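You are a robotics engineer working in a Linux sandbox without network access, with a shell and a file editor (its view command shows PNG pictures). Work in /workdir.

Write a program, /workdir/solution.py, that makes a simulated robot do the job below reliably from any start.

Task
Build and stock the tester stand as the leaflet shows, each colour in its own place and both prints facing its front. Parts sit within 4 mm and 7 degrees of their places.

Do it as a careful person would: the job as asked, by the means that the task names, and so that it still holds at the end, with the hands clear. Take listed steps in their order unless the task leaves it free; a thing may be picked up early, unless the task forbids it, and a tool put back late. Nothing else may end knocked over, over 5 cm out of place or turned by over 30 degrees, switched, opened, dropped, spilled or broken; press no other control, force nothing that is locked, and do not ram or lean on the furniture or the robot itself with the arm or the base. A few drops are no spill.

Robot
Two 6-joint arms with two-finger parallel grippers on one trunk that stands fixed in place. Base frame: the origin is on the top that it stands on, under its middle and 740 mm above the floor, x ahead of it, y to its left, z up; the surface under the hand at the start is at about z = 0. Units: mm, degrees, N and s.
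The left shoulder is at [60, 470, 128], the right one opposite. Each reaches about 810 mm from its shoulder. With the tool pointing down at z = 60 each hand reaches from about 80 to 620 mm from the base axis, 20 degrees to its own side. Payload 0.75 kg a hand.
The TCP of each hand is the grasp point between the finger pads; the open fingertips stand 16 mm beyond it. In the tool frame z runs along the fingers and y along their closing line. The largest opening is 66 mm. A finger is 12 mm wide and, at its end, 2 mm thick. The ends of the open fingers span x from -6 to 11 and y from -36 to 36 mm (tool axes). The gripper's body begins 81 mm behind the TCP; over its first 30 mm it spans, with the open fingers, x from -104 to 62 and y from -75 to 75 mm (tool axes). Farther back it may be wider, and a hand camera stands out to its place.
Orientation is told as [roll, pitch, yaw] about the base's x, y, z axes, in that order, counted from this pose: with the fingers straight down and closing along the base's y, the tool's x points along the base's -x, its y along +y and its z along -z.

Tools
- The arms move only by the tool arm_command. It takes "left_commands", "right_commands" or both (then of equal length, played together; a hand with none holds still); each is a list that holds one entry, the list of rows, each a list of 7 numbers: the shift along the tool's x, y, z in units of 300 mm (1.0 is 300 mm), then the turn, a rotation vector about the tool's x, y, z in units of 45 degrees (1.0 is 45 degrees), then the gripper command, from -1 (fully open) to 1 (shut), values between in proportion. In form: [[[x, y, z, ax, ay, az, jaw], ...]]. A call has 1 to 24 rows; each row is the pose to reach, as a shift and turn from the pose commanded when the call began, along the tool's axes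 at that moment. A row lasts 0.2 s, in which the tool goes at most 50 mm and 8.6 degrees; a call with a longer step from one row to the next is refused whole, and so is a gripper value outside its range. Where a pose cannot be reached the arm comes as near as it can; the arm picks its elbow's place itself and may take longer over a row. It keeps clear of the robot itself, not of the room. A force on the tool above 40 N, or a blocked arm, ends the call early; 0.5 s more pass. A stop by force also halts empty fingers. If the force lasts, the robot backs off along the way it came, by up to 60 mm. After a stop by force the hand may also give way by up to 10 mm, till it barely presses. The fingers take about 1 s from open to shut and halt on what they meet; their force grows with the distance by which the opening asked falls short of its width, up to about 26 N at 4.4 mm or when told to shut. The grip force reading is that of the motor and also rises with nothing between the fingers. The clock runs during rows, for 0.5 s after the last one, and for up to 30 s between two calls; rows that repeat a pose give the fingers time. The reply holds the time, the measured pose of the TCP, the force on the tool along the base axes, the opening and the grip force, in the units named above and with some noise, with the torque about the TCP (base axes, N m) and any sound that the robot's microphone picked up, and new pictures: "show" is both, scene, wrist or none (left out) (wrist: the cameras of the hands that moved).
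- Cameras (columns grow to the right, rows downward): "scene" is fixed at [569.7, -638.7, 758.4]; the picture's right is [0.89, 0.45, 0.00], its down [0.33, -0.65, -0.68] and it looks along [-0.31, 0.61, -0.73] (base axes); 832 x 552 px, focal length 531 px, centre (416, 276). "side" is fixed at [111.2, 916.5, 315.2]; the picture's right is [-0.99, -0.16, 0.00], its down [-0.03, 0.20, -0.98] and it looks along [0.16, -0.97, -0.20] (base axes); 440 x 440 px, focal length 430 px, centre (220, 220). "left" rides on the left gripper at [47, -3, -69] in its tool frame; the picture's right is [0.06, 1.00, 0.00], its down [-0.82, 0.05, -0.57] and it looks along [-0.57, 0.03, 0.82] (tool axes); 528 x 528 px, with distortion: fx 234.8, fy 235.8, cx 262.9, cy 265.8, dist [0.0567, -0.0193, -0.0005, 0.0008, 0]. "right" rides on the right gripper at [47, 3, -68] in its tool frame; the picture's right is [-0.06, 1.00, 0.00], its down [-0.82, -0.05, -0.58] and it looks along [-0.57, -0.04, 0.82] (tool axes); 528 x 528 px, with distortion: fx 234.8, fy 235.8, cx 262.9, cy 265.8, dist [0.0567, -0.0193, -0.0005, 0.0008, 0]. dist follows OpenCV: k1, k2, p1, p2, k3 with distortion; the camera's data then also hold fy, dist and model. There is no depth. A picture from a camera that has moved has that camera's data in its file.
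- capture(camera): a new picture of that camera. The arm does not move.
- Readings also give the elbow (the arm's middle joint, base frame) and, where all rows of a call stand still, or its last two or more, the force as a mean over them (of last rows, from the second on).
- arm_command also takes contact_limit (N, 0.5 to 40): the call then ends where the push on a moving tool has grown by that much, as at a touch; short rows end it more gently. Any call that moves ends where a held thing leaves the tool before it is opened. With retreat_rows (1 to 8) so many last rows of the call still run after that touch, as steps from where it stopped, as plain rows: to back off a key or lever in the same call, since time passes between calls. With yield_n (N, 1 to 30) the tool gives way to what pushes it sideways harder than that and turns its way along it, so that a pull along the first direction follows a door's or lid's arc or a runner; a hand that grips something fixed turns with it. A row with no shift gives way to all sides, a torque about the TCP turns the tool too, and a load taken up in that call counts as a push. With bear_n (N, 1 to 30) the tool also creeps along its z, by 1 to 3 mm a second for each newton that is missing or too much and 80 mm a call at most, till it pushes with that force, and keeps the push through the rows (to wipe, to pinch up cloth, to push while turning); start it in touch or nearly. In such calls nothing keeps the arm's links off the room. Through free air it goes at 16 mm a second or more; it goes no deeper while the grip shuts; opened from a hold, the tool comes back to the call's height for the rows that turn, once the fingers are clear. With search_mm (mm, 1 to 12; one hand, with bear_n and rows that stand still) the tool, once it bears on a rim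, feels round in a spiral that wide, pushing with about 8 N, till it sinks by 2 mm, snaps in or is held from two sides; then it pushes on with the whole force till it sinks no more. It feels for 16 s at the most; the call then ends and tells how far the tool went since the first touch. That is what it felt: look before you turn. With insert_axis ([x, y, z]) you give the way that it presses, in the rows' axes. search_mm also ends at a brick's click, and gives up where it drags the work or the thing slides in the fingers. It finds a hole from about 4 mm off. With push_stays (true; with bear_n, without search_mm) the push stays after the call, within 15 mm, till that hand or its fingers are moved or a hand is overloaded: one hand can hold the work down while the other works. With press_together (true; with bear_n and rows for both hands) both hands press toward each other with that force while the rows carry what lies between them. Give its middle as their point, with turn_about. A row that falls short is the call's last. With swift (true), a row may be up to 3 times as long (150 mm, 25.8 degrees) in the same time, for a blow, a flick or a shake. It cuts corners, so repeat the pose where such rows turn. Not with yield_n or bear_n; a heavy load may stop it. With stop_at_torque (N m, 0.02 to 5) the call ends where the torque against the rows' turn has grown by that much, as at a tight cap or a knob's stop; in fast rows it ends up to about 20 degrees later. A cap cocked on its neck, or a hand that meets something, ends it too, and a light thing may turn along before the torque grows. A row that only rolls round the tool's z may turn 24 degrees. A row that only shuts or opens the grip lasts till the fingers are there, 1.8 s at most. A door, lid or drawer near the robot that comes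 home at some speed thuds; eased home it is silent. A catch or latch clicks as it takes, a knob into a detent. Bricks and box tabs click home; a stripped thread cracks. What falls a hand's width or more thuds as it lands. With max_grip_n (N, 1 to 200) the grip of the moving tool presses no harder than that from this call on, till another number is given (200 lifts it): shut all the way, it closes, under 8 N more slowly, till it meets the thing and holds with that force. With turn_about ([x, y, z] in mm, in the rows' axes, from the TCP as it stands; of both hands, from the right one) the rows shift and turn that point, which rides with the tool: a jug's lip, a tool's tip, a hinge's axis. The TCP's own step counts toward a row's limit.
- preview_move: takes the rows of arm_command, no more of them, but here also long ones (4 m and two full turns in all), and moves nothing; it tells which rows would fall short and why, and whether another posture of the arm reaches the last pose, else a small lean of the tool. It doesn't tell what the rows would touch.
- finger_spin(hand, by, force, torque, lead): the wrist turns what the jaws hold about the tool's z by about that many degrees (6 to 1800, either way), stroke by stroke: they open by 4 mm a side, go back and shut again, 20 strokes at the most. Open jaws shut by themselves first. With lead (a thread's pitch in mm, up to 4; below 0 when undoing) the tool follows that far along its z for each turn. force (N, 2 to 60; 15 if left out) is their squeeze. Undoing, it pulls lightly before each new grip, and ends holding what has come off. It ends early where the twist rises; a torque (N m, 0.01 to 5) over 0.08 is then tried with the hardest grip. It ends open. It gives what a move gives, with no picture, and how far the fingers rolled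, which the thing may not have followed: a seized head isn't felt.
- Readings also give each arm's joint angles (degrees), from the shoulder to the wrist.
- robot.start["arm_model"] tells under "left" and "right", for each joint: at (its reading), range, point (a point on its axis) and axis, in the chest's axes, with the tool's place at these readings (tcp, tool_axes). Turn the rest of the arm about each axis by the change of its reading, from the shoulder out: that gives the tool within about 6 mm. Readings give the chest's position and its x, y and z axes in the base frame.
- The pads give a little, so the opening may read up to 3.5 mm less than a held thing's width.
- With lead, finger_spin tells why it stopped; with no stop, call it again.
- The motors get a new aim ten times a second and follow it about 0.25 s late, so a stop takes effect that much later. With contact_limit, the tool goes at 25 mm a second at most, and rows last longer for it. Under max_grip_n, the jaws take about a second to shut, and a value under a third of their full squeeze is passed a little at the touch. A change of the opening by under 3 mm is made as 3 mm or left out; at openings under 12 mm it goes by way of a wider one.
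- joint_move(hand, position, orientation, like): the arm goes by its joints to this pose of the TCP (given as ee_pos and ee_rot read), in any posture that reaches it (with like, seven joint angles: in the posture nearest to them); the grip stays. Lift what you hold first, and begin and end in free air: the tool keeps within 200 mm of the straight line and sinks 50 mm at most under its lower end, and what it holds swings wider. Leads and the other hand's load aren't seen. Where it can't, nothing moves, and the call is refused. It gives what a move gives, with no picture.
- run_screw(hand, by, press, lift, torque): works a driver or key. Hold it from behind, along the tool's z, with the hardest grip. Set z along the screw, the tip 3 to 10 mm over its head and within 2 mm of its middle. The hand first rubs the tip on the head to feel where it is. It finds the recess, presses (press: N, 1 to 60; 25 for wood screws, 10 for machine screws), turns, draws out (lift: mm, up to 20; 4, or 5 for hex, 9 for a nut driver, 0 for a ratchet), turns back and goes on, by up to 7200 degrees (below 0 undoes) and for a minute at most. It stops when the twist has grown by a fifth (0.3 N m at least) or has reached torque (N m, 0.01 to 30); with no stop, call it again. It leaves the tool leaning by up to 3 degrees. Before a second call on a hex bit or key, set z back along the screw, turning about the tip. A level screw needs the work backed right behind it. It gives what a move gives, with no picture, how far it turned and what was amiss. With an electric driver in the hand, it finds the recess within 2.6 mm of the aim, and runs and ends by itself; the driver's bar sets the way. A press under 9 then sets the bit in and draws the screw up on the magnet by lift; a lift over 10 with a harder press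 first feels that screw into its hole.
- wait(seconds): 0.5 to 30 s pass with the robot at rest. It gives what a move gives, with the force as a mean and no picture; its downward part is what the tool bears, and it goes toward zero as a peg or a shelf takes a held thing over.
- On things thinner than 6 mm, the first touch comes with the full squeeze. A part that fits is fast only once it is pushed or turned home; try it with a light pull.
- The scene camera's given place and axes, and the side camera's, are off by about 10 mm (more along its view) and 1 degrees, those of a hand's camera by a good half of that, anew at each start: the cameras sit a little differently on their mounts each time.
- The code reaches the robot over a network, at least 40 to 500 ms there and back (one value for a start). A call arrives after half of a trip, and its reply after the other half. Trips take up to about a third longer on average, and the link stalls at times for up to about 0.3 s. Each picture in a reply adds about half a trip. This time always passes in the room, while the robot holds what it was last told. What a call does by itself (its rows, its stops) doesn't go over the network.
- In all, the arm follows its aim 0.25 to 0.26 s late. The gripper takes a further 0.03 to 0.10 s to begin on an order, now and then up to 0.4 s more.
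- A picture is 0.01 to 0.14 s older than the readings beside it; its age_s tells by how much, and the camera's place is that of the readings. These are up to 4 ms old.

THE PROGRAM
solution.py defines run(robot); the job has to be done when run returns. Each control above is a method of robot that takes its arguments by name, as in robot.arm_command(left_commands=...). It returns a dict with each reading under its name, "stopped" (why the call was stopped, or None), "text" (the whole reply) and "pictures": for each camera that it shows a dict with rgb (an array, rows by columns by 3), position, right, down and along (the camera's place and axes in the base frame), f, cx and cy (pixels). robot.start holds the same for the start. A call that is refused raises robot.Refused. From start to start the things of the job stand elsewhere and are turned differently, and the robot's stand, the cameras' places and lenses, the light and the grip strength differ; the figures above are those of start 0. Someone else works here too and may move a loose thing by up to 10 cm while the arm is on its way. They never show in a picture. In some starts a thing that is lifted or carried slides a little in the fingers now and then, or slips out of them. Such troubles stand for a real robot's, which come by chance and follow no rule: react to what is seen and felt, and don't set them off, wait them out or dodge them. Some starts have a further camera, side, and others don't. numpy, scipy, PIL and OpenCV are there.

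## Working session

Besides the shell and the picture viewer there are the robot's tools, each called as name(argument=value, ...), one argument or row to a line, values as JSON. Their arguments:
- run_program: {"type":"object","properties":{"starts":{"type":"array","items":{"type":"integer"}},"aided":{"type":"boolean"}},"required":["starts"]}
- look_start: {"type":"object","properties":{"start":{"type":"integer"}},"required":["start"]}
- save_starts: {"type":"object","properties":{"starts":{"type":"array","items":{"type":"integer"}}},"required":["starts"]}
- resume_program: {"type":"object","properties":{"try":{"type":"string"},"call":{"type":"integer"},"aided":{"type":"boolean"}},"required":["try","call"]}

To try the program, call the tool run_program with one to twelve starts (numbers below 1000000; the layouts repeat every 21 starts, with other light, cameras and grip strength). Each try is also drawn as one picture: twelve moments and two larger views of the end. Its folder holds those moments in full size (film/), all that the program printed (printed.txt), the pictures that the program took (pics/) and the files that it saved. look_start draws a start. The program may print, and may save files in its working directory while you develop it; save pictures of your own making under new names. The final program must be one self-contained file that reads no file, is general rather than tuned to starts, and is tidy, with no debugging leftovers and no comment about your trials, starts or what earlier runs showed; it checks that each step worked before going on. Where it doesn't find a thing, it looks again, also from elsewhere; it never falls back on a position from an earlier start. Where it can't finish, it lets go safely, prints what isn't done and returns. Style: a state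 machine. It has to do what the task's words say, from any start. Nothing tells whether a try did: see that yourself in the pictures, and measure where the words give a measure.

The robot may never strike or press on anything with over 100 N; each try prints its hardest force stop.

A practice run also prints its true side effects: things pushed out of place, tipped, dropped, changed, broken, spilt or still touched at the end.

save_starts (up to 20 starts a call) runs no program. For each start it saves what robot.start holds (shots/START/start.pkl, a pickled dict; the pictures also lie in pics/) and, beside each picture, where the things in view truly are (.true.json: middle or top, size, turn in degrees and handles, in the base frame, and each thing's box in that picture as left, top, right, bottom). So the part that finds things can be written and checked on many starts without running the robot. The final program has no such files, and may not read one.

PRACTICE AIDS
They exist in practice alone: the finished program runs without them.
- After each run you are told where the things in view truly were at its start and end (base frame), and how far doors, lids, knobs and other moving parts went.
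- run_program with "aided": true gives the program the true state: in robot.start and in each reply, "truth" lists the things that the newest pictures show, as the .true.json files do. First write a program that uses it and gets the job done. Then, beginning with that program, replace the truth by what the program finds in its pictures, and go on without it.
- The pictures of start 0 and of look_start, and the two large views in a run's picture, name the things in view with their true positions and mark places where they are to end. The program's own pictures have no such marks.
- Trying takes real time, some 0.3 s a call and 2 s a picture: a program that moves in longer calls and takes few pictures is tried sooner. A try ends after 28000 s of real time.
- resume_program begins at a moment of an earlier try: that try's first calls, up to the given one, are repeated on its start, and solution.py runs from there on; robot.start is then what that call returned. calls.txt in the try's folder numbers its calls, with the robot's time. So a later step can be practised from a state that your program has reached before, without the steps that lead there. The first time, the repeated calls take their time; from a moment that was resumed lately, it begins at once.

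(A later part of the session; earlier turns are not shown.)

```bash
cd /workdir && cat dev/src/10_geometry.py dev/src/20_chain.py dev/src/30_arm.py
```

```text
import enum
import functools
import itertools

import cv2
import numpy as np
from scipy.ndimage import gaussian_filter, map_coordinates
from scipy.optimize import least_squares, linear_sum_assignment
from scipy.spatial.transform import Rotation

DEG = np.pi / 180
UP = np.array([0.0, 0.0, 1.0])
TOOL_DOWN = np.diag([-1.0, 1.0, -1.0])


class Setback(Exception):
    """A step did not work out; the state machine decides how to go on."""


# ---------------------------------------------------------------- geometry

def pose(rotation=None, position=(0, 0, 0)):
    result = np.eye(4)
    if rotation is not None:
        result[:3, :3] = rotation
    result[:3, 3] = position
    return result


def shift(x=0.0, y=0.0, z=0.0):
    return pose(None, (x, y, z))


def turn(x=0.0, y=0.0, z=0.0):
    """The pose of a rotation vector in degrees."""
    return twist(np.array([0, 0, 0, x * DEG, y * DEG, z * DEG]))


def twist(vector):
    return pose(cv2.Rodrigues(np.array(vector[3:], float))[0], vector[:3])


def untwist(poses):
    return np.concatenate([poses[..., :3, 3], Rotation.from_matrix(poses[..., :3, :3]).as_rotvec()], -1)


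def planar(x, y, yaw=0.0, z=0.0):
    return shift(x, y, z) @ turn(z=yaw)


def yaw_of(place):
    return np.arctan2(place[1, 0] - place[0, 1], place[0, 0] + place[1, 1]) / DEG


def levelled(place, z=0.0):
    return planar(place[0, 3], place[1, 3], yaw_of(place), z)


def inv(poses):
    return np.linalg.inv(poses)


def apply(place, points):
    return np.asarray(points, float) @ place[:3, :3].T + place[:3, 3]


def norm(vectors):
    return np.linalg.norm(vectors, axis=-1)


def cross_matrix(v):
    return np.array([[0, -v[2], v[1]], [v[2], 0, -v[0]], [-v[1], v[0], 0]])


def adjoint(place):
    """Carries a small twist from the frame of `place` to its parent frame."""
    result = np.kron(np.eye(2), place[:3, :3])
    result[:3, 3:] = cross_matrix(place[:3, 3]) @ place[:3, :3]
    return result


def spread(mm, degrees):
    """A diagonal pose covariance."""
    return np.diag(np.r_[np.broadcast_to(mm, 3), np.broadcast_to(degrees, 3) * DEG] ** 2)


def moved(covariance, place):
    return adjoint(place) @ covariance @ adjoint(place).T


def axis_turns(axis, angles):
    i, j = (axis + 1) % 3, (axis + 2) % 3
    result = np.zeros(np.shape(angles) + (3, 3))
    result[..., axis, axis] = 1
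    result[..., i, i] = result[..., j, j] = np.cos(angles)
    result[..., j, i] = np.sin(angles)
    result[..., i, j] = -np.sin(angles)
    return result


def ground_grid(x_range, y_range, z, cell):
    x, y = np.meshgrid(np.arange(*x_range, cell), np.arange(*y_range, cell))
    return np.stack([x, y, np.full(x.shape, float(z))], -1)


class Solid:
    """A box, or an upright cylinder, given by its centre pose and half sizes."""

    def __init__(self, place, half, is_round=False):
        self.place, self.half, self.is_round = place, np.array(half, float), is_round

    def at(self, place):
        return Solid(place @ self.place, self.half, self.is_round)

    def local(self, points):
        return (points - self.place[:3, 3]) @ self.place[:3, :3]

    def distance(self, points):
        local = self.local(points)
        if self.is_round:
            excess = np.stack([norm(local[..., :2]) - self.half[0], abs(local[..., 2]) - self.half[2]], -1)
        else:
            excess = abs(local) - self.half
        return norm(np.maximum(excess, 0)) + np.minimum(excess.max(-1), 0)

    def hides(self, eye, points, grow=0.0):
        """Which of the points the solid hides from the eye."""
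        start = self.local(eye)
        way = self.local(points) - start
        way = np.where(abs(way) < 1e-9, 1e-9, way)
        a, b = (-self.half - grow - start) / way, (self.half + grow - start) / way
        enter, leave = np.minimum(a, b).max(-1), np.maximum(a, b).min(-1)
        result = (enter < leave) & (enter < 1) & (leave > 0)
        if self.is_round:
            nearest = np.clip(-way[:, :2] @ start[:2] / norm(way[:, :2]) ** 2, np.maximum(enter, 0), np.minimum(leave, 1))
            result &= norm(start[:2] + nearest[:, None] * way[:, :2]) < self.half[0] + grow
        return result

    def surface(self, step):
        """Points all over the solid's surface."""
        axes = [np.linspace(-h, h, int(np.ceil(2 * h / step)) + 1) for h in self.half]
        points = np.stack(np.meshgrid(*axes), -1).reshape(-1, 3)
        points = points[np.isclose(abs(points), self.half).any(1)]
        if self.is_round:
            points[:, :2] *= np.minimum(1, self.half[0] / (norm(points[:, :2]) + 1e-9))[:, None]
        return apply(self.place, points)


def in_sight(eye, points, occluders):
    """Which of the points none of the solids hides from the eye."""
    result = np.ones(len(points), bool)
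    sights = (points - eye) / norm(points - eye)[:, None]
    for solid in occluders:
        way = solid.place[:3, 3] - eye
        slack = way @ way - (norm(solid.half) + 4) ** 2
        behind = result & (sights @ way > np.sqrt(slack)) if slack > 0 else result.copy()
        if behind.any():
            result[behind] = ~solid.hides(eye, points[behind], 2.0)
    return result


def block(width, depth, bottom, top, x=0.0, y=0.0, is_round=False):
    return Solid(shift(x, y, (bottom + top) / 2), (width / 2, depth / 2, (top - bottom) / 2), is_round)


# ---------------------------------------------------------------- kinematics

class Chain:
    """An arm with a waist, two pitching joints and a spherical wrist. Angles are in radians."""

    JOINTS = [0, 1, 3, 4, 5, 6]
    WRIST_TO_TOOL = np.array([[0.0, 0, 1], [0, 1, 0], [-1, 0, 0]])

    def __init__(self, model, chest):
        points = np.array(model["point"])[self.JOINTS] + chest
        side = np.sign(model["axis"][0][2])
        self.signs = np.array([side, 1, 1, side, 1, side])
        self.limits = np.sort(np.array(model["range"])[self.JOINTS] * self.signs[:, None] * DEG)
        at = self.angles(model["at"])
        self.shoulder = points[1]
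        self.upper = (axis_turns(2, at[0]) @ axis_turns(1, at[1])).T @ (points[2] - points[1]) * [1, 0, 1]
        self.forearm = norm(points[4] - points[2])
        self.hand = norm(np.array(model["tcp"]) + chest - points[4])
        self.reach = norm(self.upper) + self.forearm

    def angles(self, reading):
        return np.array(reading)[self.JOINTS] * self.signs * DEG

    def frames(self, q):
        """The joints' axes, a point on each, and the tool's pose."""
        q = np.asarray(q)
        waist = axis_turns(2, q[..., 0])
        forearm = waist @ axis_turns(1, q[..., 1] + q[..., 2] - np.pi / 2)
        rolled = forearm @ axis_turns(0, q[..., 3])
        hand = rolled @ axis_turns(1, q[..., 4])
        elbow = self.shoulder + waist @ axis_turns(1, q[..., 1]) @ self.upper
        wrist = elbow + forearm[..., 0] * self.forearm
        tool = np.tile(np.eye(4), q.shape[:-1] + (1, 1))
        tool[..., :3, :3] = hand @ axis_turns(0, q[..., 5]) @ self.WRIST_TO_TOOL
        tool[..., :3, 3] = wrist + hand[..., 0] * self.hand
        axes = np.stack([waist[..., 2], waist[..., 1], waist[..., 1], forearm[..., 0], rolled[..., 1], hand[..., 0]], -2)
        shoulder = np.broadcast_to(self.shoulder, elbow.shape)
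        return axes, np.stack([shoulder, shoulder, elbow, wrist, wrist, wrist], -2), tool

    def forward(self, q):
        return self.frames(q)[2]

    def jacobian(self, q, point):
        """How a point that rides with the tool moves, and how the tool turns, with each joint."""
        axes, origins, _ = self.frames(q)
        return np.vstack([np.cross(axes, point - origins).T, axes.T])

    def load(self, q):
        """The torque of the arm's own weight at each joint, in relative units."""
        axes, origins, tool = self.frames(q)
        elbow, wrist = origins[..., 2, :], origins[..., 4, :]
        masses = ((0.3, (self.shoulder + elbow) / 2, 2), (0.3, (elbow + wrist) / 2, 3),
                  (0.4, (wrist + tool[..., :3, 3]) / 2, 5))
        return sum(mass * (np.arange(6) < joints) * (axes * np.cross(centre[..., None, :] - origins, -UP)).sum(-1)
                   for mass, centre, joints in masses) / 300

    def inverse(self, tool):
        """The elbow-up joint angles for tool poses; the arm is stretched toward a pose out of reach."""
        way = tool[..., :3, 3] - tool[..., :3, 2] * self.hand - self.shoulder
        upper, lean = norm(self.upper), np.arctan2(self.upper[0], self.upper[2])
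        distance = np.clip(norm(way), 20, self.reach - 1e-6)
        waist = np.arctan2(way[..., 1], way[..., 0])
        inner = np.arccos(np.clip((upper ** 2 + distance ** 2 - self.forearm ** 2) / (2 * upper * distance), -1, 1))
        shoulder = np.arctan2(norm(way[..., :2]), way[..., 2]) - inner - lean
        elbow = np.arccos((distance ** 2 - upper ** 2 - self.forearm ** 2) / (2 * upper * self.forearm)) + lean
        forearm = axis_turns(2, waist) @ axis_turns(1, shoulder + elbow - np.pi / 2)
        rest = np.swapaxes(forearm, -1, -2) @ tool[..., :3, :3] @ self.WRIST_TO_TOOL.T
        return np.stack([waist, shoulder, elbow, np.arctan2(rest[..., 1, 0], -rest[..., 2, 0]),
                         np.arccos(np.clip(rest[..., 0, 0], -1, 1)), np.arctan2(rest[..., 0, 1], rest[..., 0, 2])], -1)

    def workable(self, q):
        """Whether the angles keep clear of the joints' ends and of the singular postures."""
        margin = np.array([6, 2.5, 6, 6, 6, 6]) * DEG
        low = np.maximum(self.limits[:, 0] + margin, np.array([-150, -90, 23, -110, 14, -180]) * DEG)
        high = np.minimum(self.limits[:, 1] - margin, np.array([150, 90, 165, 110, 180, 180]) * DEG)
        return ((q > low) & (q < high)).all(-1)


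# ---------------------------------------------------------------- one arm

class Arm:
    """Moves one soft arm. Poses are true ones: the calibration stands between them and the readings."""

    OPEN = 66.0
    # By how much an aim has to lead each joint: against its load, and against its friction, which grows with the load.
    SAG = np.array([0, -1.0, -0.8, 0, 0, 0]) * DEG
    FRICTION = np.array([0.10, 0.16, 0.33, 0.20, 0.17, 0.12]) * DEG
    LOAD_FRICTION = np.array([0, 0.5, 0, 0, 0, 0]) * DEG
    # The calibration: joint offsets, joint sag under load, the camera's mount and the arm's stand.
    CALIBRATION_SPREAD = np.r_[np.array([1.5, 2, 2, 3, 3, 3]) * DEG, np.full(4, DEG),
                               0.4, 0.3, 0.6, np.full(3, 0.4 * DEG), 2.0, 2.0, 2.0, np.full(2, 0.3 * DEG)]

    def __init__(self, robot, name):
        self.robot, self.name = robot, name
        start = robot.start
        self.chain = Chain(start["arm_model"][name], np.round(start["chest position"]))
        self.calibration = np.zeros(len(self.CALIBRATION_SPREAD))
        self.rough_mount = inv(self._read_pose(start)) @ camera_pose(start["pictures"][name])
        self.read(start)
        self.aim = self.q.copy()
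        self.bias = np.zeros(6)
        self.opening = self.OPEN
        self.held = self.grip = self.width = None

    def _read_pose(self, reply):
        rotation = Rotation.from_euler("xyz", reply[self.name + "_ee_rot"], degrees=True).as_matrix()
        return pose(rotation @ TOOL_DOWN, reply[self.name + "_ee_pos"])

    def read(self, reply):
        """Takes over a reply's readings; the joint angles are refined with the finer tool pose."""
        q = self.chain.angles(reply[self.name + "_joint angles"])
        tool, told = self.chain.forward(q), self._read_pose(reply)
        error = np.r_[told[:3, 3] - tool[:3, 3], untwist(told @ inv(tool))[3:]]
        weights = 1 / np.array([0.15] * 3 + [0.04 * DEG] * 3)
        system = np.vstack([self.chain.jacobian(q, tool[:3, 3]) * weights[:, None], np.eye(6) / (0.04 * DEG)])
        self.q = q + np.linalg.lstsq(system, np.r_[error * weights, np.zeros(6)], rcond=None)[0]
        self.reply = reply
        self.gap = reply[self.name + "_finger_gap"]
        self.force = np.array(reply[self.name + "_contact_force"])

    def joint_errors(self, q, calibration=None):
        calibration = self.calibration if calibration is None else calibration
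        return calibration[:6] + np.r_[0, calibration[6:10], 0] * self.chain.load(q)

    def mount(self, calibration=None):
        calibration = self.calibration if calibration is None else calibration
        return twist(calibration[10:16]) @ self.rough_mount

    def stand(self, calibration=None):
        calibration = self.calibration if calibration is None else calibration
        return shift(*self.chain.shoulder) @ twist(np.r_[calibration[16:], 0]) @ shift(*-self.chain.shoulder)

    def tool(self, q=None, calibration=None):
        q = self.q if q is None else q
        return self.stand(calibration) @ self.chain.forward(q + self.joint_errors(q, calibration))

    def joints(self, tool):
        """The readings at which the tool truly has these poses."""
        true = self.chain.inverse(inv(self.stand()) @ tool)
        return true - self.joint_errors(true - self.joint_errors(true))

    def reaches(self, tool):
        true = self.chain.inverse(inv(self.stand()) @ tool)
        return self.chain.workable(true) & self.chain.workable(true - self.joint_errors(true))

    def friction(self, q):
        return self.FRICTION + self.LOAD_FRICTION * abs(self.chain.load(q))

    def aim_for(self, q, heading=0.0):
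        """The aims under which the joints come to rest at these readings when they arrive with this heading."""
        return q + self.bias + self.SAG * self.chain.load(q) + heading * self.friction(q)

    def holds(self):
        return self.held is not None and self.gap > 0.8 * self.width - 2

    def held_place(self):
        return self.tool() @ inv(self.grip)

    def play(self, aims, **options):
        """Sends one row for each set of joint aims."""
        jaw = float(np.clip(1 - 2 * self.opening / self.OPEN, -1, 1))
        for first in range(0, len(aims), 24):
            part = np.array(aims[first:first + 24])
            steps = untwist(inv(self.chain.forward(self.aim)) @ self.chain.forward(part))
            rows = [(step / np.repeat([300, 45 * DEG], 3)).tolist() + [jaw] for step in steps]
            self.read(self.robot.arm_command(**{self.name + "_commands": [rows]}, **options))
            self.aim = part[-1]
            if self.reply["stopped"]:
                self.aim = self.q.copy()
                raise Setback("the %s arm was stopped: %s" % (self.name, self.reply["stopped"]))
        if self.held is not None and not self.holds():
            raise Setback("the %s has left the fingers" % self.held.name)

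    def take_control(self):
        """Tells the arm its present pose outright, so that the aims of later rows are known exactly."""
        tool = self.chain.forward(self.q)
        orientation = Rotation.from_matrix(tool[:3, :3] @ TOOL_DOWN).as_euler("xyz", degrees=True)
        self.aim = self.q.copy()
        self.read(self.robot.joint_move(hand=self.name, position=tool[:3, 3].tolist(), orientation=orientation.tolist()))

    def _rows_between(self, start, end, speed):
        """Joint aims from start to end, no farther apart than a row allows."""
        poses = self.chain.forward(np.linspace(start, end, 9))
        steps = untwist(inv(poses[:-1]) @ poses[1:])
        count = 8 * max(norm(steps[:, :3]).max() / speed, norm(steps[:, 3:]).max() / (7.5 * DEG))
        return list(np.linspace(start, end, int(count) + 2)[1:])

    def _ease_to(self, aim, rows=4):
        self.play(list(np.linspace(self.aim, aim, max(rows, len(self._rows_between(self.aim, aim, 10))) + 1)[1:]) + [aim] * 2)

    def _learn_bias(self, heading):
        self.bias += 0.3 * abs(heading) * np.clip(self.aim - self.aim_for(self.q, heading), -0.3 * DEG, 0.3 * DEG)

    def follow(self, path, speed=35.0, rest=3, is_free=True):
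        """Runs through joint waypoints, leading each joint by its friction."""
        aims, last, heading = [self.aim], self.q, np.zeros(6)
        for waypoint in path:
            is_moving = abs(waypoint - last) > 0.05 * DEG
            heading = np.where(is_moving, np.sign(waypoint - last), heading)
            aims += self._rows_between(aims[-1], self.aim_for(waypoint, heading), speed)
            last = waypoint
        before = self.q
        self.play(aims[1:] + aims[-1:] * rest)
        if is_free:
            self._learn_bias(heading * ((self.q - before) * heading > 0.4 * DEG))

    def glide(self, goal, step=7.0, **options):
        """Takes the tool along the straight line to this pose."""
        start = self.tool()
        way = untwist(inv(start) @ goal)
        shares = np.linspace(0, 1, int(max(norm(way[:3]) / step, norm(way[3:]) / (3 * DEG))) + 2)[1:]
        self.follow(self.joints(np.array([start @ twist(share * way) for share in shares])), **options)

    def error(self, goal, point):
        """How far a point of the tool frame, and the tool's turn, are from the goal."""
        tool = self.tool()
        return np.r_[apply(goal, point) - apply(tool, point), untwist(goal @ inv(tool))[3:]]

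    def settle(self, goal, point, across, height, angle, rounds):
        """Nudges the joints till the point and the tool's turn are within the tolerances of the goal."""
        for done in range(rounds):
            tolerance = np.array([across, across, height] + [angle * DEG] * 3) * (1 + 0.6 * done / rounds)
            error = self.error(goal, point) / tolerance
            if max(norm(error[:2]), abs(error[2]), norm(error[3:])) < 1:
                return
            system = self.chain.jacobian(self.q + self.joint_errors(self.q), apply(self.tool(), point))
            friction, lead = self.friction(self.q), self.aim - self.aim_for(self.q)
            step = sparse_step(system / tolerance[:, None], error, friction)
            pushing = np.sign(step) * np.maximum(friction, lead * np.sign(step))
            resting = np.clip(lead, -0.6 * friction, 0.6 * friction)
            before = self.q
            self._ease_to(self.aim_for(self.q) + np.where(step == 0, resting, step + pushing))
            self._learn_bias(np.sign(step) * ((self.q - before) * np.sign(step) > 0.12 * DEG))

    def touch_down(self, goal):
        """Lowers the tool by small steps to this pose and a little beyond, but only till it bears on something."""
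        unloaded = self.force[2]
        for height in np.arange(self.tool()[2, 3] - goal[2, 3] - 1, -6, -1.0):
            self.follow([self.joints(shift(z=height) @ goal)], rest=1, is_free=False)
            if self.force[2] - unloaded > 7:
                break
        self.relax()

    def relax(self):
        """Stops pushing against whatever the hand touches."""
        self._ease_to(self.aim_for(self.q), 2)

    def raised_by_shoulder(self, q, point, height):
        """The joint readings after the shoulder alone has raised a point of the tool frame."""
        return q + np.eye(6)[1] * height / self.chain.jacobian(q, apply(self.chain.forward(q), point))[2, 1]

    def lower_by_shoulder(self, point, depth):
        """Lowers a point of the tool frame while friction holds all other joints still, which keeps it on a sure arc."""
        resting = np.clip((self.aim - self.aim_for(self.q)) / self.friction(self.q), -0.3, 0.3)
        resting[1] = 1
        self._ease_to(self.aim_for(self.raised_by_shoulder(self.q, point, -depth), resting), 5)

    def set_opening(self, opening, rows=5):
        self.opening = opening
        self.play([self.aim] * rows)

    def look(self):
        """Lets the arm come to rest and takes a picture with its camera."""
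        self.play([self.aim] * 3, show="wrist")
        return View(self.reply["pictures"][self.name], self)


def sparse_step(system, error, effort):
    """The joint step that best removes the error while it moves as few sticky joints as it can."""
    best, least = None, np.inf
    for chosen in itertools.product((False, True), repeat=6):
        chosen = np.array(chosen)
        if chosen.any():
            step = np.zeros(6)
            step[chosen] = np.linalg.lstsq(system[:, chosen], error, rcond=None)[0]
            scatter = (system[:, chosen] * (0.2 * effort[chosen] + 0.02 * DEG)) ** 2
            cost = ((system @ step - error) ** 2).sum() + 0.3 * scatter.sum()
            if cost < least:
                best, least = step, cost
    return best
```

```bash
cd /workdir && cat dev/src/40_view.py dev/src/45_room.py
```

```text
# ---------------------------------------------------------------- pictures

# One finger in the tool frame, its y counted from the pad: the corners of its blade and of its root.
FINGER_PIECES = (np.array([(8.9, -0.4, 14), (8.9, 2.3, 14), (-1.4, 0, 15.1), (-25, 6.2, -49), (-24, 7, -57),
                           (-18.7, 7.7, -60), (19.5, 5.9, -39.5), (20, 27.5, -43)]),
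                 np.array([(26, 5.2, -45), (26, 45, -45), (28, 5.2, -55), (21, 6, -61), (21, 45, -61),
                           (-18.7, 7.7, -60), (-18.7, 7.7, -81), (-18.7, 45, -81)]))


TINT_AXES = np.array([[1 / 3, 1, 0], [1 / 3, -1, -1], [1 / 3, 0, 1]])


def camera_pose(picture):
    left, _, right = np.linalg.svd(np.array([picture["right"], picture["down"], picture["along"]]).T)
    return pose(left @ right, picture["position"])


class View:
    """A hand camera's picture with the readings that belong to it."""

    def __init__(self, picture, arm):
        self.arm, self.q, self.gap = arm, arm.q, arm.gap
        self.image = cv2.GaussianBlur(picture["rgb"].astype(np.float32), (0, 0), 0.8)
        self.focal = np.array([picture["f"], picture.get("fy", picture["f"])])
        self.centre = np.array([picture["cx"], picture["cy"]])
        self.distortion = picture.get("dist", np.zeros(5))
        self.mask_fingers()

    @property
    def camera(self):
        return self.arm.tool(self.q) @ self.arm.mount()

    def mask_fingers(self, margin=3):
        mask = np.zeros(self.image.shape[:2], np.uint8)
        for side, corners in itertools.product((-1, 1), FINGER_PIECES):
            points = np.linspace(corners[:, None], corners[None], 7).reshape(-1, 3)
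            points = apply(inv(self.arm.mount()), (points + [0, self.gap / 2, 0]) * [1, side, 1])
            cv2.fillConvexPoly(mask, cv2.convexHull(self.project(points, 6).round().astype(np.int32)), 1)
        self.usable = 1 - cv2.dilate(mask, np.ones((2 * margin + 1,) * 2, np.uint8))

    def project(self, points, widest=2.6):
        """Pixels of points in the camera's frame."""
        flat = points[..., :2] / np.maximum(points[..., 2:], 1e-3)
        flat = flat * np.minimum(1, widest / (norm(flat)[..., None] + 1e-9))
        x, y = flat[..., 0], flat[..., 1]
        k1, k2, p1, p2, k3 = self.distortion
        r = np.minimum(x * x + y * y, 2.8)
        gain = 1 + r * (k1 + r * (k2 + r * k3))
        bent = np.stack([x * gain + 2 * p1 * x * y + p2 * (r + 2 * x * x),
                         y * gain + p1 * (r + 2 * y * y) + 2 * p2 * x * y], -1)
        return bent * self.focal + self.centre

    def sample(self, pixels):
        """The colours at these pixels, and whether they are in the picture and clear of the fingers."""
        flat = pixels.reshape(-1, 2).astype(np.float32)
        grid = np.concatenate([flat, np.zeros((-len(flat) % 256, 2), np.float32)]).reshape(-1, 256, 2)
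        colours = cv2.remap(self.image, grid, None, cv2.INTER_LINEAR, borderMode=cv2.BORDER_REPLICATE)
        valid = cv2.remap(self.usable, grid, None, cv2.INTER_NEAREST)
        return (colours.reshape(-1, 3)[:len(flat)].reshape(pixels.shape[:-1] + (3,)),
                valid.reshape(-1)[:len(flat)].reshape(pixels.shape[:-1]) > 0)

    def colours_at(self, points, camera=None):
        """The colours at points of the base frame."""
        return self.sample(self.project(apply(inv(self.camera if camera is None else camera), points)))

    def table(self):
        """The colour of the wooden top in this picture."""
        colours, valid = self.colours_at(ground_grid((0, 560), (-520, 420), 0, 8))
        red, green, blue = np.moveaxis(colours + 1, -1, 0)
        wooden = valid & (red > 1.05 * green) & (green > 1.15 * blue) & (red < 1.6 * green) & (green > 40)
        return np.median(colours[wooden], 0) if wooden.sum() > 20 else np.array([160.0, 128.0, 90.0])

    def tints_at(self, points, occluders=()):
        """Lightness, redness and blueness against the table at these points, and which of them are in sight."""
        camera = self.camera
        colours, valid = self.colours_at(points, camera)
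        valid[valid] = in_sight(camera[:3, 3], points[valid], occluders)
        return np.log((colours + 4) / (self.table + 4)) @ TINT_AXES, valid


# ---------------------------------------------------------------- edge models
# An edge sample is a row: point, tangent, the way into the surface, colour contrast, weight.

WHITE, RED, BLUISH = (0.0, 0.2, 0.8), (0.7, -0.7, 0.0), (-0.8, 0.0, 0.8)
DARK, BRIGHT, ANY = (-0.4, -0.4, -0.2), (0.2, 0.4, 0.4), (0.0, 0.0, 0.0)


def line_edge(start, end, inward, contrast, weight=1.0, step=4.0, margin=2.0):
    start, end = np.array(start, float), np.array(end, float)
    length = norm(end - start)
    tangent = (end - start) / length
    margin = min(margin, length / 3)
    along = np.linspace(margin, length - margin, max(3, int(length / step)))[:, None]
    return np.hstack([start + along * tangent, np.tile(np.r_[tangent, inward, contrast, weight], (len(along), 1))])


def rim_edges(x, y, width, depth, z, contrast, weight=1.0, is_hole=True, step=4.0):
    """The rim of a level rectangle."""
    corners = [(-1, -1), (1, -1), (1, 1), (-1, 1)]
    points = [(x + a * width / 2, y + b * depth / 2, z) for a, b in corners]
    outward = np.array([(0, -1, 0), (1, 0, 0), (0, 1, 0), (-1, 0, 0)]) * (1 if is_hole else -1)
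    return np.vstack([line_edge(points[i], points[(i + 1) % 4], outward[i], contrast, weight, step) for i in range(4)])


def circle_edges(x, y, radius, z, contrast, weight=1.0, is_hole=True, count=32):
    angles = np.arange(count) * 2 * np.pi / count
    radial = np.stack([np.cos(angles), np.sin(angles), 0 * angles], 1)
    return np.hstack([[x, y, z] + radius * radial, np.cross(UP, radial), radial * (1 if is_hole else -1),
                      np.tile(np.r_[contrast, weight], (count, 1))])


def box_edges(solid, eye, contrast, bevel=0.0, creases=0.0, step=4.0, is_glossy=False):
    """The outline of a box as the eye sees it, and with a weight of their own the edges inside it.

    A glossy face mirrors the room when it is seen aslant, so its outline counts less then.
    """
    local, half, edges = solid.local(eye), solid.half - bevel, []
    for axis in range(3):
        first, second = (axis + 1) % 3, (axis + 2) % 3
        for a, b in itertools.product((-1, 1), repeat=2):
            normals = np.eye(3)[[first, second]] * [[a], [b]]
            middle, along = normals.sum(0) * half, np.eye(3)[axis]
            facing = normals @ (local - middle) / norm(local - middle)
            if facing.max() <= 0 or (facing.min() > 0 and not creases):
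                continue
            if facing.min() > 0:
                outward = normals.sum(0) / np.sqrt(2)
                style = (-normals[facing.argmin()], ANY, creases)
            else:
                outward = np.cross(along, local - middle)
                outward *= np.sign(outward @ normals.sum(0)) / norm(outward)
                style = (-outward, contrast, np.clip(2.5 * facing.max(), 0.3, 1) if is_glossy else 1.0)
            middle = middle + bevel * outward
            edges.append(line_edge(middle - along * half[axis], middle + along * half[axis], *style, step=step))
    return placed_edges(np.vstack(edges), solid.place)


def placed_edges(edges, place):
    result = edges.copy()
    result[:, :3] = apply(place, edges[:, :3])
    for column in (3, 6):
        result[:, column:column + 3] = edges[:, column:column + 3] @ place[:3, :3].T
    return result


def without_contrast(edges):
    return edges * np.r_[np.ones(9), ANY, 1]


def wall_slant(edges, eye):
    """For rim edges: how far the wall under them is turned toward the eye, as a tangent."""
    sight = eye - edges[:, :3]
    return -(sight * edges[:, 6:9]).sum(1) / sight[:, 2]


class Match:
    """A model's pose that fits a picture, how sure it is, the share of its edges that were found and how clearly."""

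    def __init__(self, place, covariance, support=0.0, count=0, clarity=0.0):
        self.place, self.covariance, self.support, self.count, self.clarity = place, covariance, support, count, clarity


def project_edges(view, relative, edges):
    """Where the edge samples lie in the picture, their normals there, and the pixels to a mm along them."""
    pixels = view.project(apply(relative, edges[:, :3]))
    along = view.project(apply(relative, edges[:, :3] + edges[:, 3:6] * 0.5)) - pixels
    inward = view.project(apply(relative, edges[:, :3] + edges[:, 6:9] * 0.5)) - pixels
    normals = along[:, ::-1] * [-1, 1] / (norm(along)[:, None] + 1e-9)
    return pixels, normals * np.where((normals * inward).sum(1) < 0, -1, 1)[:, None], 2 * norm(along)


def edge_strength(steps, contrast):
    """How much colour steps look like the expected contrast; without one, any step counts."""
    return np.where(contrast.any(-1), (steps * contrast).sum(-1), norm(steps) * 0.6)


def search_edges(view, pixels, normals, contrast, reach):
    """The offset and the strength of the best edge along each normal, and whether it was in view."""
    stride = 0.5 if reach < 8 else 1.0
    offsets = np.arange(-reach - 1.5, reach + 1.51, stride)
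    colours, valid = view.sample(pixels[:, None] + offsets[:, None] * normals[:, None])
    strength = edge_strength(colours[:, 2:] - colours[:, :-2], contrast[:, None]) / (2 * stride)
    strength = np.where(valid[:, 2:] & valid[:, :-2], strength, 0)
    offsets = offsets[2:-2]
    before, middle, after = strength[:, :-2], strength[:, 1:-1], strength[:, 2:]
    peaks = (middle >= before) & (middle > after) & (middle > 0) & valid[:, :-4] & valid[:, 4:]
    best = np.argmax(peaks * np.sqrt(abs(middle)) * np.exp(-0.5 * (offsets / reach) ** 2), 1)
    a, b, c, is_peak = (values[np.arange(len(best)), best] for values in (before, middle, after, peaks))
    fine = np.clip((a - c) / (2 * (a - 2 * b + c) - 1e-9), -1, 1)
    centre = len(offsets) // 2 + 2
    return offsets[best] + fine * stride, b * is_peak, valid[:, centre - 3:centre + 4].all(1)


def visible_edges(model, camera, place, occluders):
    edges = model(apply(inv(place), camera[:3, 3]))
    points = apply(place, edges[:, :3])
    return edges[(apply(inv(camera), points)[:, 2] > 15) & in_sight(camera[:3, 3], points, occluders)]


class EdgeFinds:
    """The edges that one view shows near where a model's edges are expected."""

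    def __init__(self, view, camera, edges, place, reach):
        self.view, self.to_camera, self.points = view, inv(camera), edges[:, :3]
        pixels, self.normals, scale = project_edges(view, self.to_camera @ place, edges)
        offsets, self.strength, self.in_view = search_edges(view, pixels, self.normals, edges[:, 9:12], reach)
        self.targets = pixels + offsets[:, None] * self.normals
        self.worth = edges[:, 12] * self.in_view * np.clip(scale, 0.3, 3)

    def system(self, place):
        """How the model's edges move along their normals with its pose and, last, by how much they miss the finds."""
        relative = self.to_camera @ place
        points = apply(relative, self.points)
        pixels = self.view.project(points)
        pulls = np.stack([((self.view.project(points + 0.01 * axis) - pixels) * self.normals).sum(1) / 0.01
                          for axis in relative[:3, :3].T], 1)
        return np.column_stack([pulls, np.cross(self.points, pulls), ((self.targets - pixels) * self.normals).sum(1)])


def match_in_views(sights, model, guess, covariance, reaches, occluders=(), start=None):
    """Fits the model's pose to the edges in the views, each given with its camera's pose.

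    The covariance, in the model's frame, holds the pose to the guess.
    """
    place, prior = guess if start is None else start, inv(covariance)
    for reach in reaches:
        visible = [(view, camera, visible_edges(model, camera, place, occluders)) for view, camera in sights]
        finds = [EdgeFinds(*sight, place, reach) for sight in visible if len(sight[2]) >= 6]
        if not finds:
            return Match(place, covariance)
        worth, strength = np.concatenate([(found.worth, found.strength) for found in finds], 1)
        trust = worth * np.clip((strength - 1.2) / 3, 0, 1) / 0.8 ** 2
        for _ in range(4):
            rows = np.vstack([found.system(place) for found in finds])
            system, misses = rows[:, :6], rows[:, 6]
            weights = trust / (1 + (misses / max(0.5, reach / 5)) ** 2) / max(1, reach / 4)
            information = prior + system.T @ (system * weights[:, None])
            pull = system.T @ (weights * misses) - prior @ untwist(inv(guess) @ place)
            place = place @ twist(np.linalg.solve(information, pull))
    shares = worth / max(worth.sum(), 1e-9)
    return Match(place, inv(information), shares @ ((strength > 2) & (abs(misses) < 1.2)),
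                 sum(found.in_view.sum() for found in finds), shares @ (strength / (strength + 3) * np.exp(-0.5 * misses ** 2)))


def match_edges(view, camera, model, guess, covariance, reaches, occluders=(), start=None):
    return match_in_views([(view, camera)], model, guess, covariance, reaches, occluders, start)


def finger_edges(gap):
    lines = (((8.8, -0.45, 14), (-1.4, 0, 15.1), (0, 0, -1), 1.5), ((-1.4, 0, 15.1), (-22.4, 5.8, -42), (1, 0, 0), 2),
             ((8.9, 2.3, 13.9), (16.5, 19.6, -25), (-1, -1, 0), 2))
    return np.vstack([line_edge(*(np.array([start, end, inward]) + np.outer([1, 1, 0], [0, gap / 2, 0])) * [1, side, 1],
                                DARK, step=step) for side in (-1, 1) for start, end, inward, step in lines])


def find_mount(view):
    """Where the camera truly sits on the hand, from the outline of the fingers; None if they do not show well."""
    view.usable[:] = 1
    edges, tool = finger_edges(view.gap), inv(view.arm.rough_mount)
    normals = project_edges(view, tool, edges)[1]
    shifts = np.stack(np.meshgrid(np.arange(-16, 17, 1.5), np.arange(-16, 17, 1.5), np.arange(-28, 29, 2)), -1).reshape(-1, 3)
    pixels = view.project(apply(tool, edges[::3, :3]) + shifts[:, None])
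    outside, inside = (np.log(view.sample(pixels + way * normals[::3])[0].sum(-1) + 30) for way in (-4, 4))
    start = shift(*shifts[np.clip(outside - inside, -0.3, 0.6).mean(1).argmax()]) @ tool
    match = match_edges(view, np.eye(4), lambda eye: edges, tool, moved(spread((6, 6, 12), 0.6), inv(tool)),
                        (10, 7, 5, 3, 2, 2), start=start)
    return inv(match.place) if match.support > 0.75 else None


# ---------------------------------------------------------------- keeping clear

FINGER_SECTIONS = np.array([(-81, -25, 24, 4, 34), (-50, -27, 28, 5, 33), (-42, -23, 26, 5.8, 30),
                            (-25, -16, 16.5, 4, 19.6), (15, -1.5, 9, 0, 2.3)])
HAND_BODY = (block(50, 150, -100, -80), block(40, 22, -92, -66, 44), block(54, 44, -135, -83, -78),
             block(70, 40, -135, -100, -20), block(76, 76, -215, -135))
PINCH = np.array([3.7, 0.0, 12.0])


def with_room(points, room):
    return np.column_stack([points, np.broadcast_to(room, len(points))])


@functools.cache
def hand_skin(opening):
    """Points on the hand in the tool frame, each with the room that it needs around it."""
    rings = []
    for z in (15, 11, 7, 2, -4, -11, -18, -26, -34, -43, -53, -66):
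        x0, x1, y0, y1 = (np.interp(z, FINGER_SECTIONS[:, 0], column) for column in FINGER_SECTIONS.T[1:])
        ring = np.array([(x, y + opening / 2, z) for x in np.linspace(x0, x1, 4) for y in (y0, y1)])
        rings += [with_room(ring * [1, side, 1], 0.8 + 0.07 * (15 - z)) for side in (-1, 1)]
    return np.vstack(rings + [with_room(solid.surface(22), 8) for solid in HAND_BODY])


def link(start, end, radius):
    along = (end - start) / norm(end - start)
    across = np.cross(UP, along) / norm(np.cross(UP, along))
    return Solid(pose(np.column_stack([along, across, np.cross(along, across)]), (start + end) / 2),
                 (norm(end - start) / 2 + radius, radius, radius))


def arm_solids(arm):
    _, (_, shoulder, elbow, wrist, _, _), tool = arm.chain.frames(arm.q + arm.joint_errors(arm.q))
    hand = [block(60, 150, -81, -35), block(30, 100, -35, 16), *HAND_BODY]
    return [link(shoulder, elbow + UP, 50), link(elbow, wrist, 45)] + [solid.at(tool) for solid in hand]


def clearance(poses, skin, solids, enough=25.0):
    """For each pose, by how much the skin's points clear the table and the solids."""
    points = np.einsum("nij,pj->npi", poses[:, :3, :3], skin[:, :3]) + poses[:, None, :3, 3]
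    return points_clearance(points, skin[:, 3], solids, enough)


def points_clearance(points, room, solids, enough=25.0):
    result = np.minimum((points[..., 2] - room).min(1), enough)
    low, high = (points - room[:, None]).min(1) - enough, (points + room[:, None]).max(1) + enough
    for solid in solids:
        centre, extent = solid.place[:3, 3], abs(solid.place[:3, :3]) @ solid.half
        near = ((centre + extent > low) & (centre - extent < high)).all(1) & (result > -enough)
        if near.any():
            result[near] = np.minimum(result[near], (solid.distance(points[near]) - room).min(1))
    return result


def arm_clearance(arm, q, skin, solids):
    """For each set of joint readings, by how much the whole arm clears the table and the solids."""
    _, origins, tools = arm.chain.frames(q + arm.joint_errors(q))
    forearm = np.swapaxes(np.linspace(origins[:, 2], origins[:, 4], 7), 0, 1)
    return np.minimum(clearance(arm.stand() @ tools, skin, solids), points_clearance(forearm, np.full(7, 50.0), solids))


def plan_path(arm, goal, skin, solids, wanted):
    """Joint waypoints to the goal that keep clear: straight on, or by way of raised and drawn-in postures."""
    levers = np.array([700, 700, 500, 250, 250, 130])
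    ends = np.array([arm.q, goal])
    room = np.minimum(arm_clearance(arm, ends, skin, solids) - 1.5, wanted)

    def is_clear(start, end):
        samples = np.linspace(start, end, int(abs(end - start) @ levers / 20) + 3)
        needed = np.minimum((room + 0.06 * (abs(samples[:, None] - ends) @ levers)).min(1), wanted)
        return all((arm_clearance(arm, samples[part], skin, solids) >= needed[part]).all()
                   for part in (slice(2, None, 5), slice(None)) if len(samples[part]))

    def detours(end):
        tool = arm.tool(end)
        inward = (arm.chain.shoulder - tool[:3, 3]) * [1, 1, 0]
        inward /= norm(inward)
        steps = np.array(list(itertools.product((0, 30, 70, 130, 200), (0, 30, 90, 170), (0, -50, 50))))[1:]
        tools = np.array([shift(*step @ [UP, inward, np.cross(UP, inward)]) @ tool for step in steps])
        q = arm.joints(tools)
        usable = arm.reaches(tools) & (abs(q - end).max(1) < 80 * DEG)
        return [(0, end)] + [(abs(step) @ [1, 1, 2], via) for step, via in zip(steps[usable], q[usable]) if is_clear(end, via)]

    if is_clear(*ends):
        return [goal]
    pairs = sorted(itertools.product(detours(arm.q), detours(goal)), key=lambda pair: pair[0][0] + pair[1][0])
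    for (_, first), (_, second) in pairs[1:60] + pairs[60::len(pairs) // 150 + 1]:
        if is_clear(first, second):
            return [first, second, goal]
    return None


def attitudes(yaws, tilts, leans=(0,)):
    """Tool orientations: turned about the vertical, tilted about the closing line, leant across it."""
    return np.array([turn(z=yaw) @ pose(TOOL_DOWN) @ turn(y=tilt) @ turn(x=lean)
                     for yaw in yaws for tilt in tilts for lean in leans])


def viewpoints(arm, target, distances, orientations):
    """Tool poses from which the camera has the target in the middle of what the fingers leave free."""
    sight = np.array([-0.12, 0, 0.99])
    return np.concatenate([shift(*target) @ orientations @ shift(*-(arm.mount()[:3, 3] + distance * sight))
                           for distance in distances])


def informative(arm, tools, count):
    """The joint readings, among these tool poses, that tell most about the arm's errors."""
    q = arm.joints(tools)
    systems = []
    for angles, tool, load in zip(q, tools, arm.chain.load(q)):
        jacobian = arm.chain.jacobian(angles, apply(tool, (0, 0, 120))) / np.repeat([0.4, 0.2 * DEG], 3)[:, None]
        systems.append(np.hstack([jacobian, (jacobian * load)[:, 1:5], np.eye(6)[:, [0, 1, 5]] * [2.5, 2.5, 300]]))
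    gains = np.swapaxes(systems, 1, 2) @ systems
    known = np.diag(1 / np.r_[Arm.CALIBRATION_SPREAD[:10], 50, 50, 1] ** 2)
    chosen = []
    for _ in range(count):
        chosen.append(np.linalg.slogdet(known + gains)[1].argmax())
        known = known + gains[chosen[-1]]
        gains[abs(q - q[chosen[-1]]).max(1) < 22 * DEG] = 0
    return q[chosen]
```

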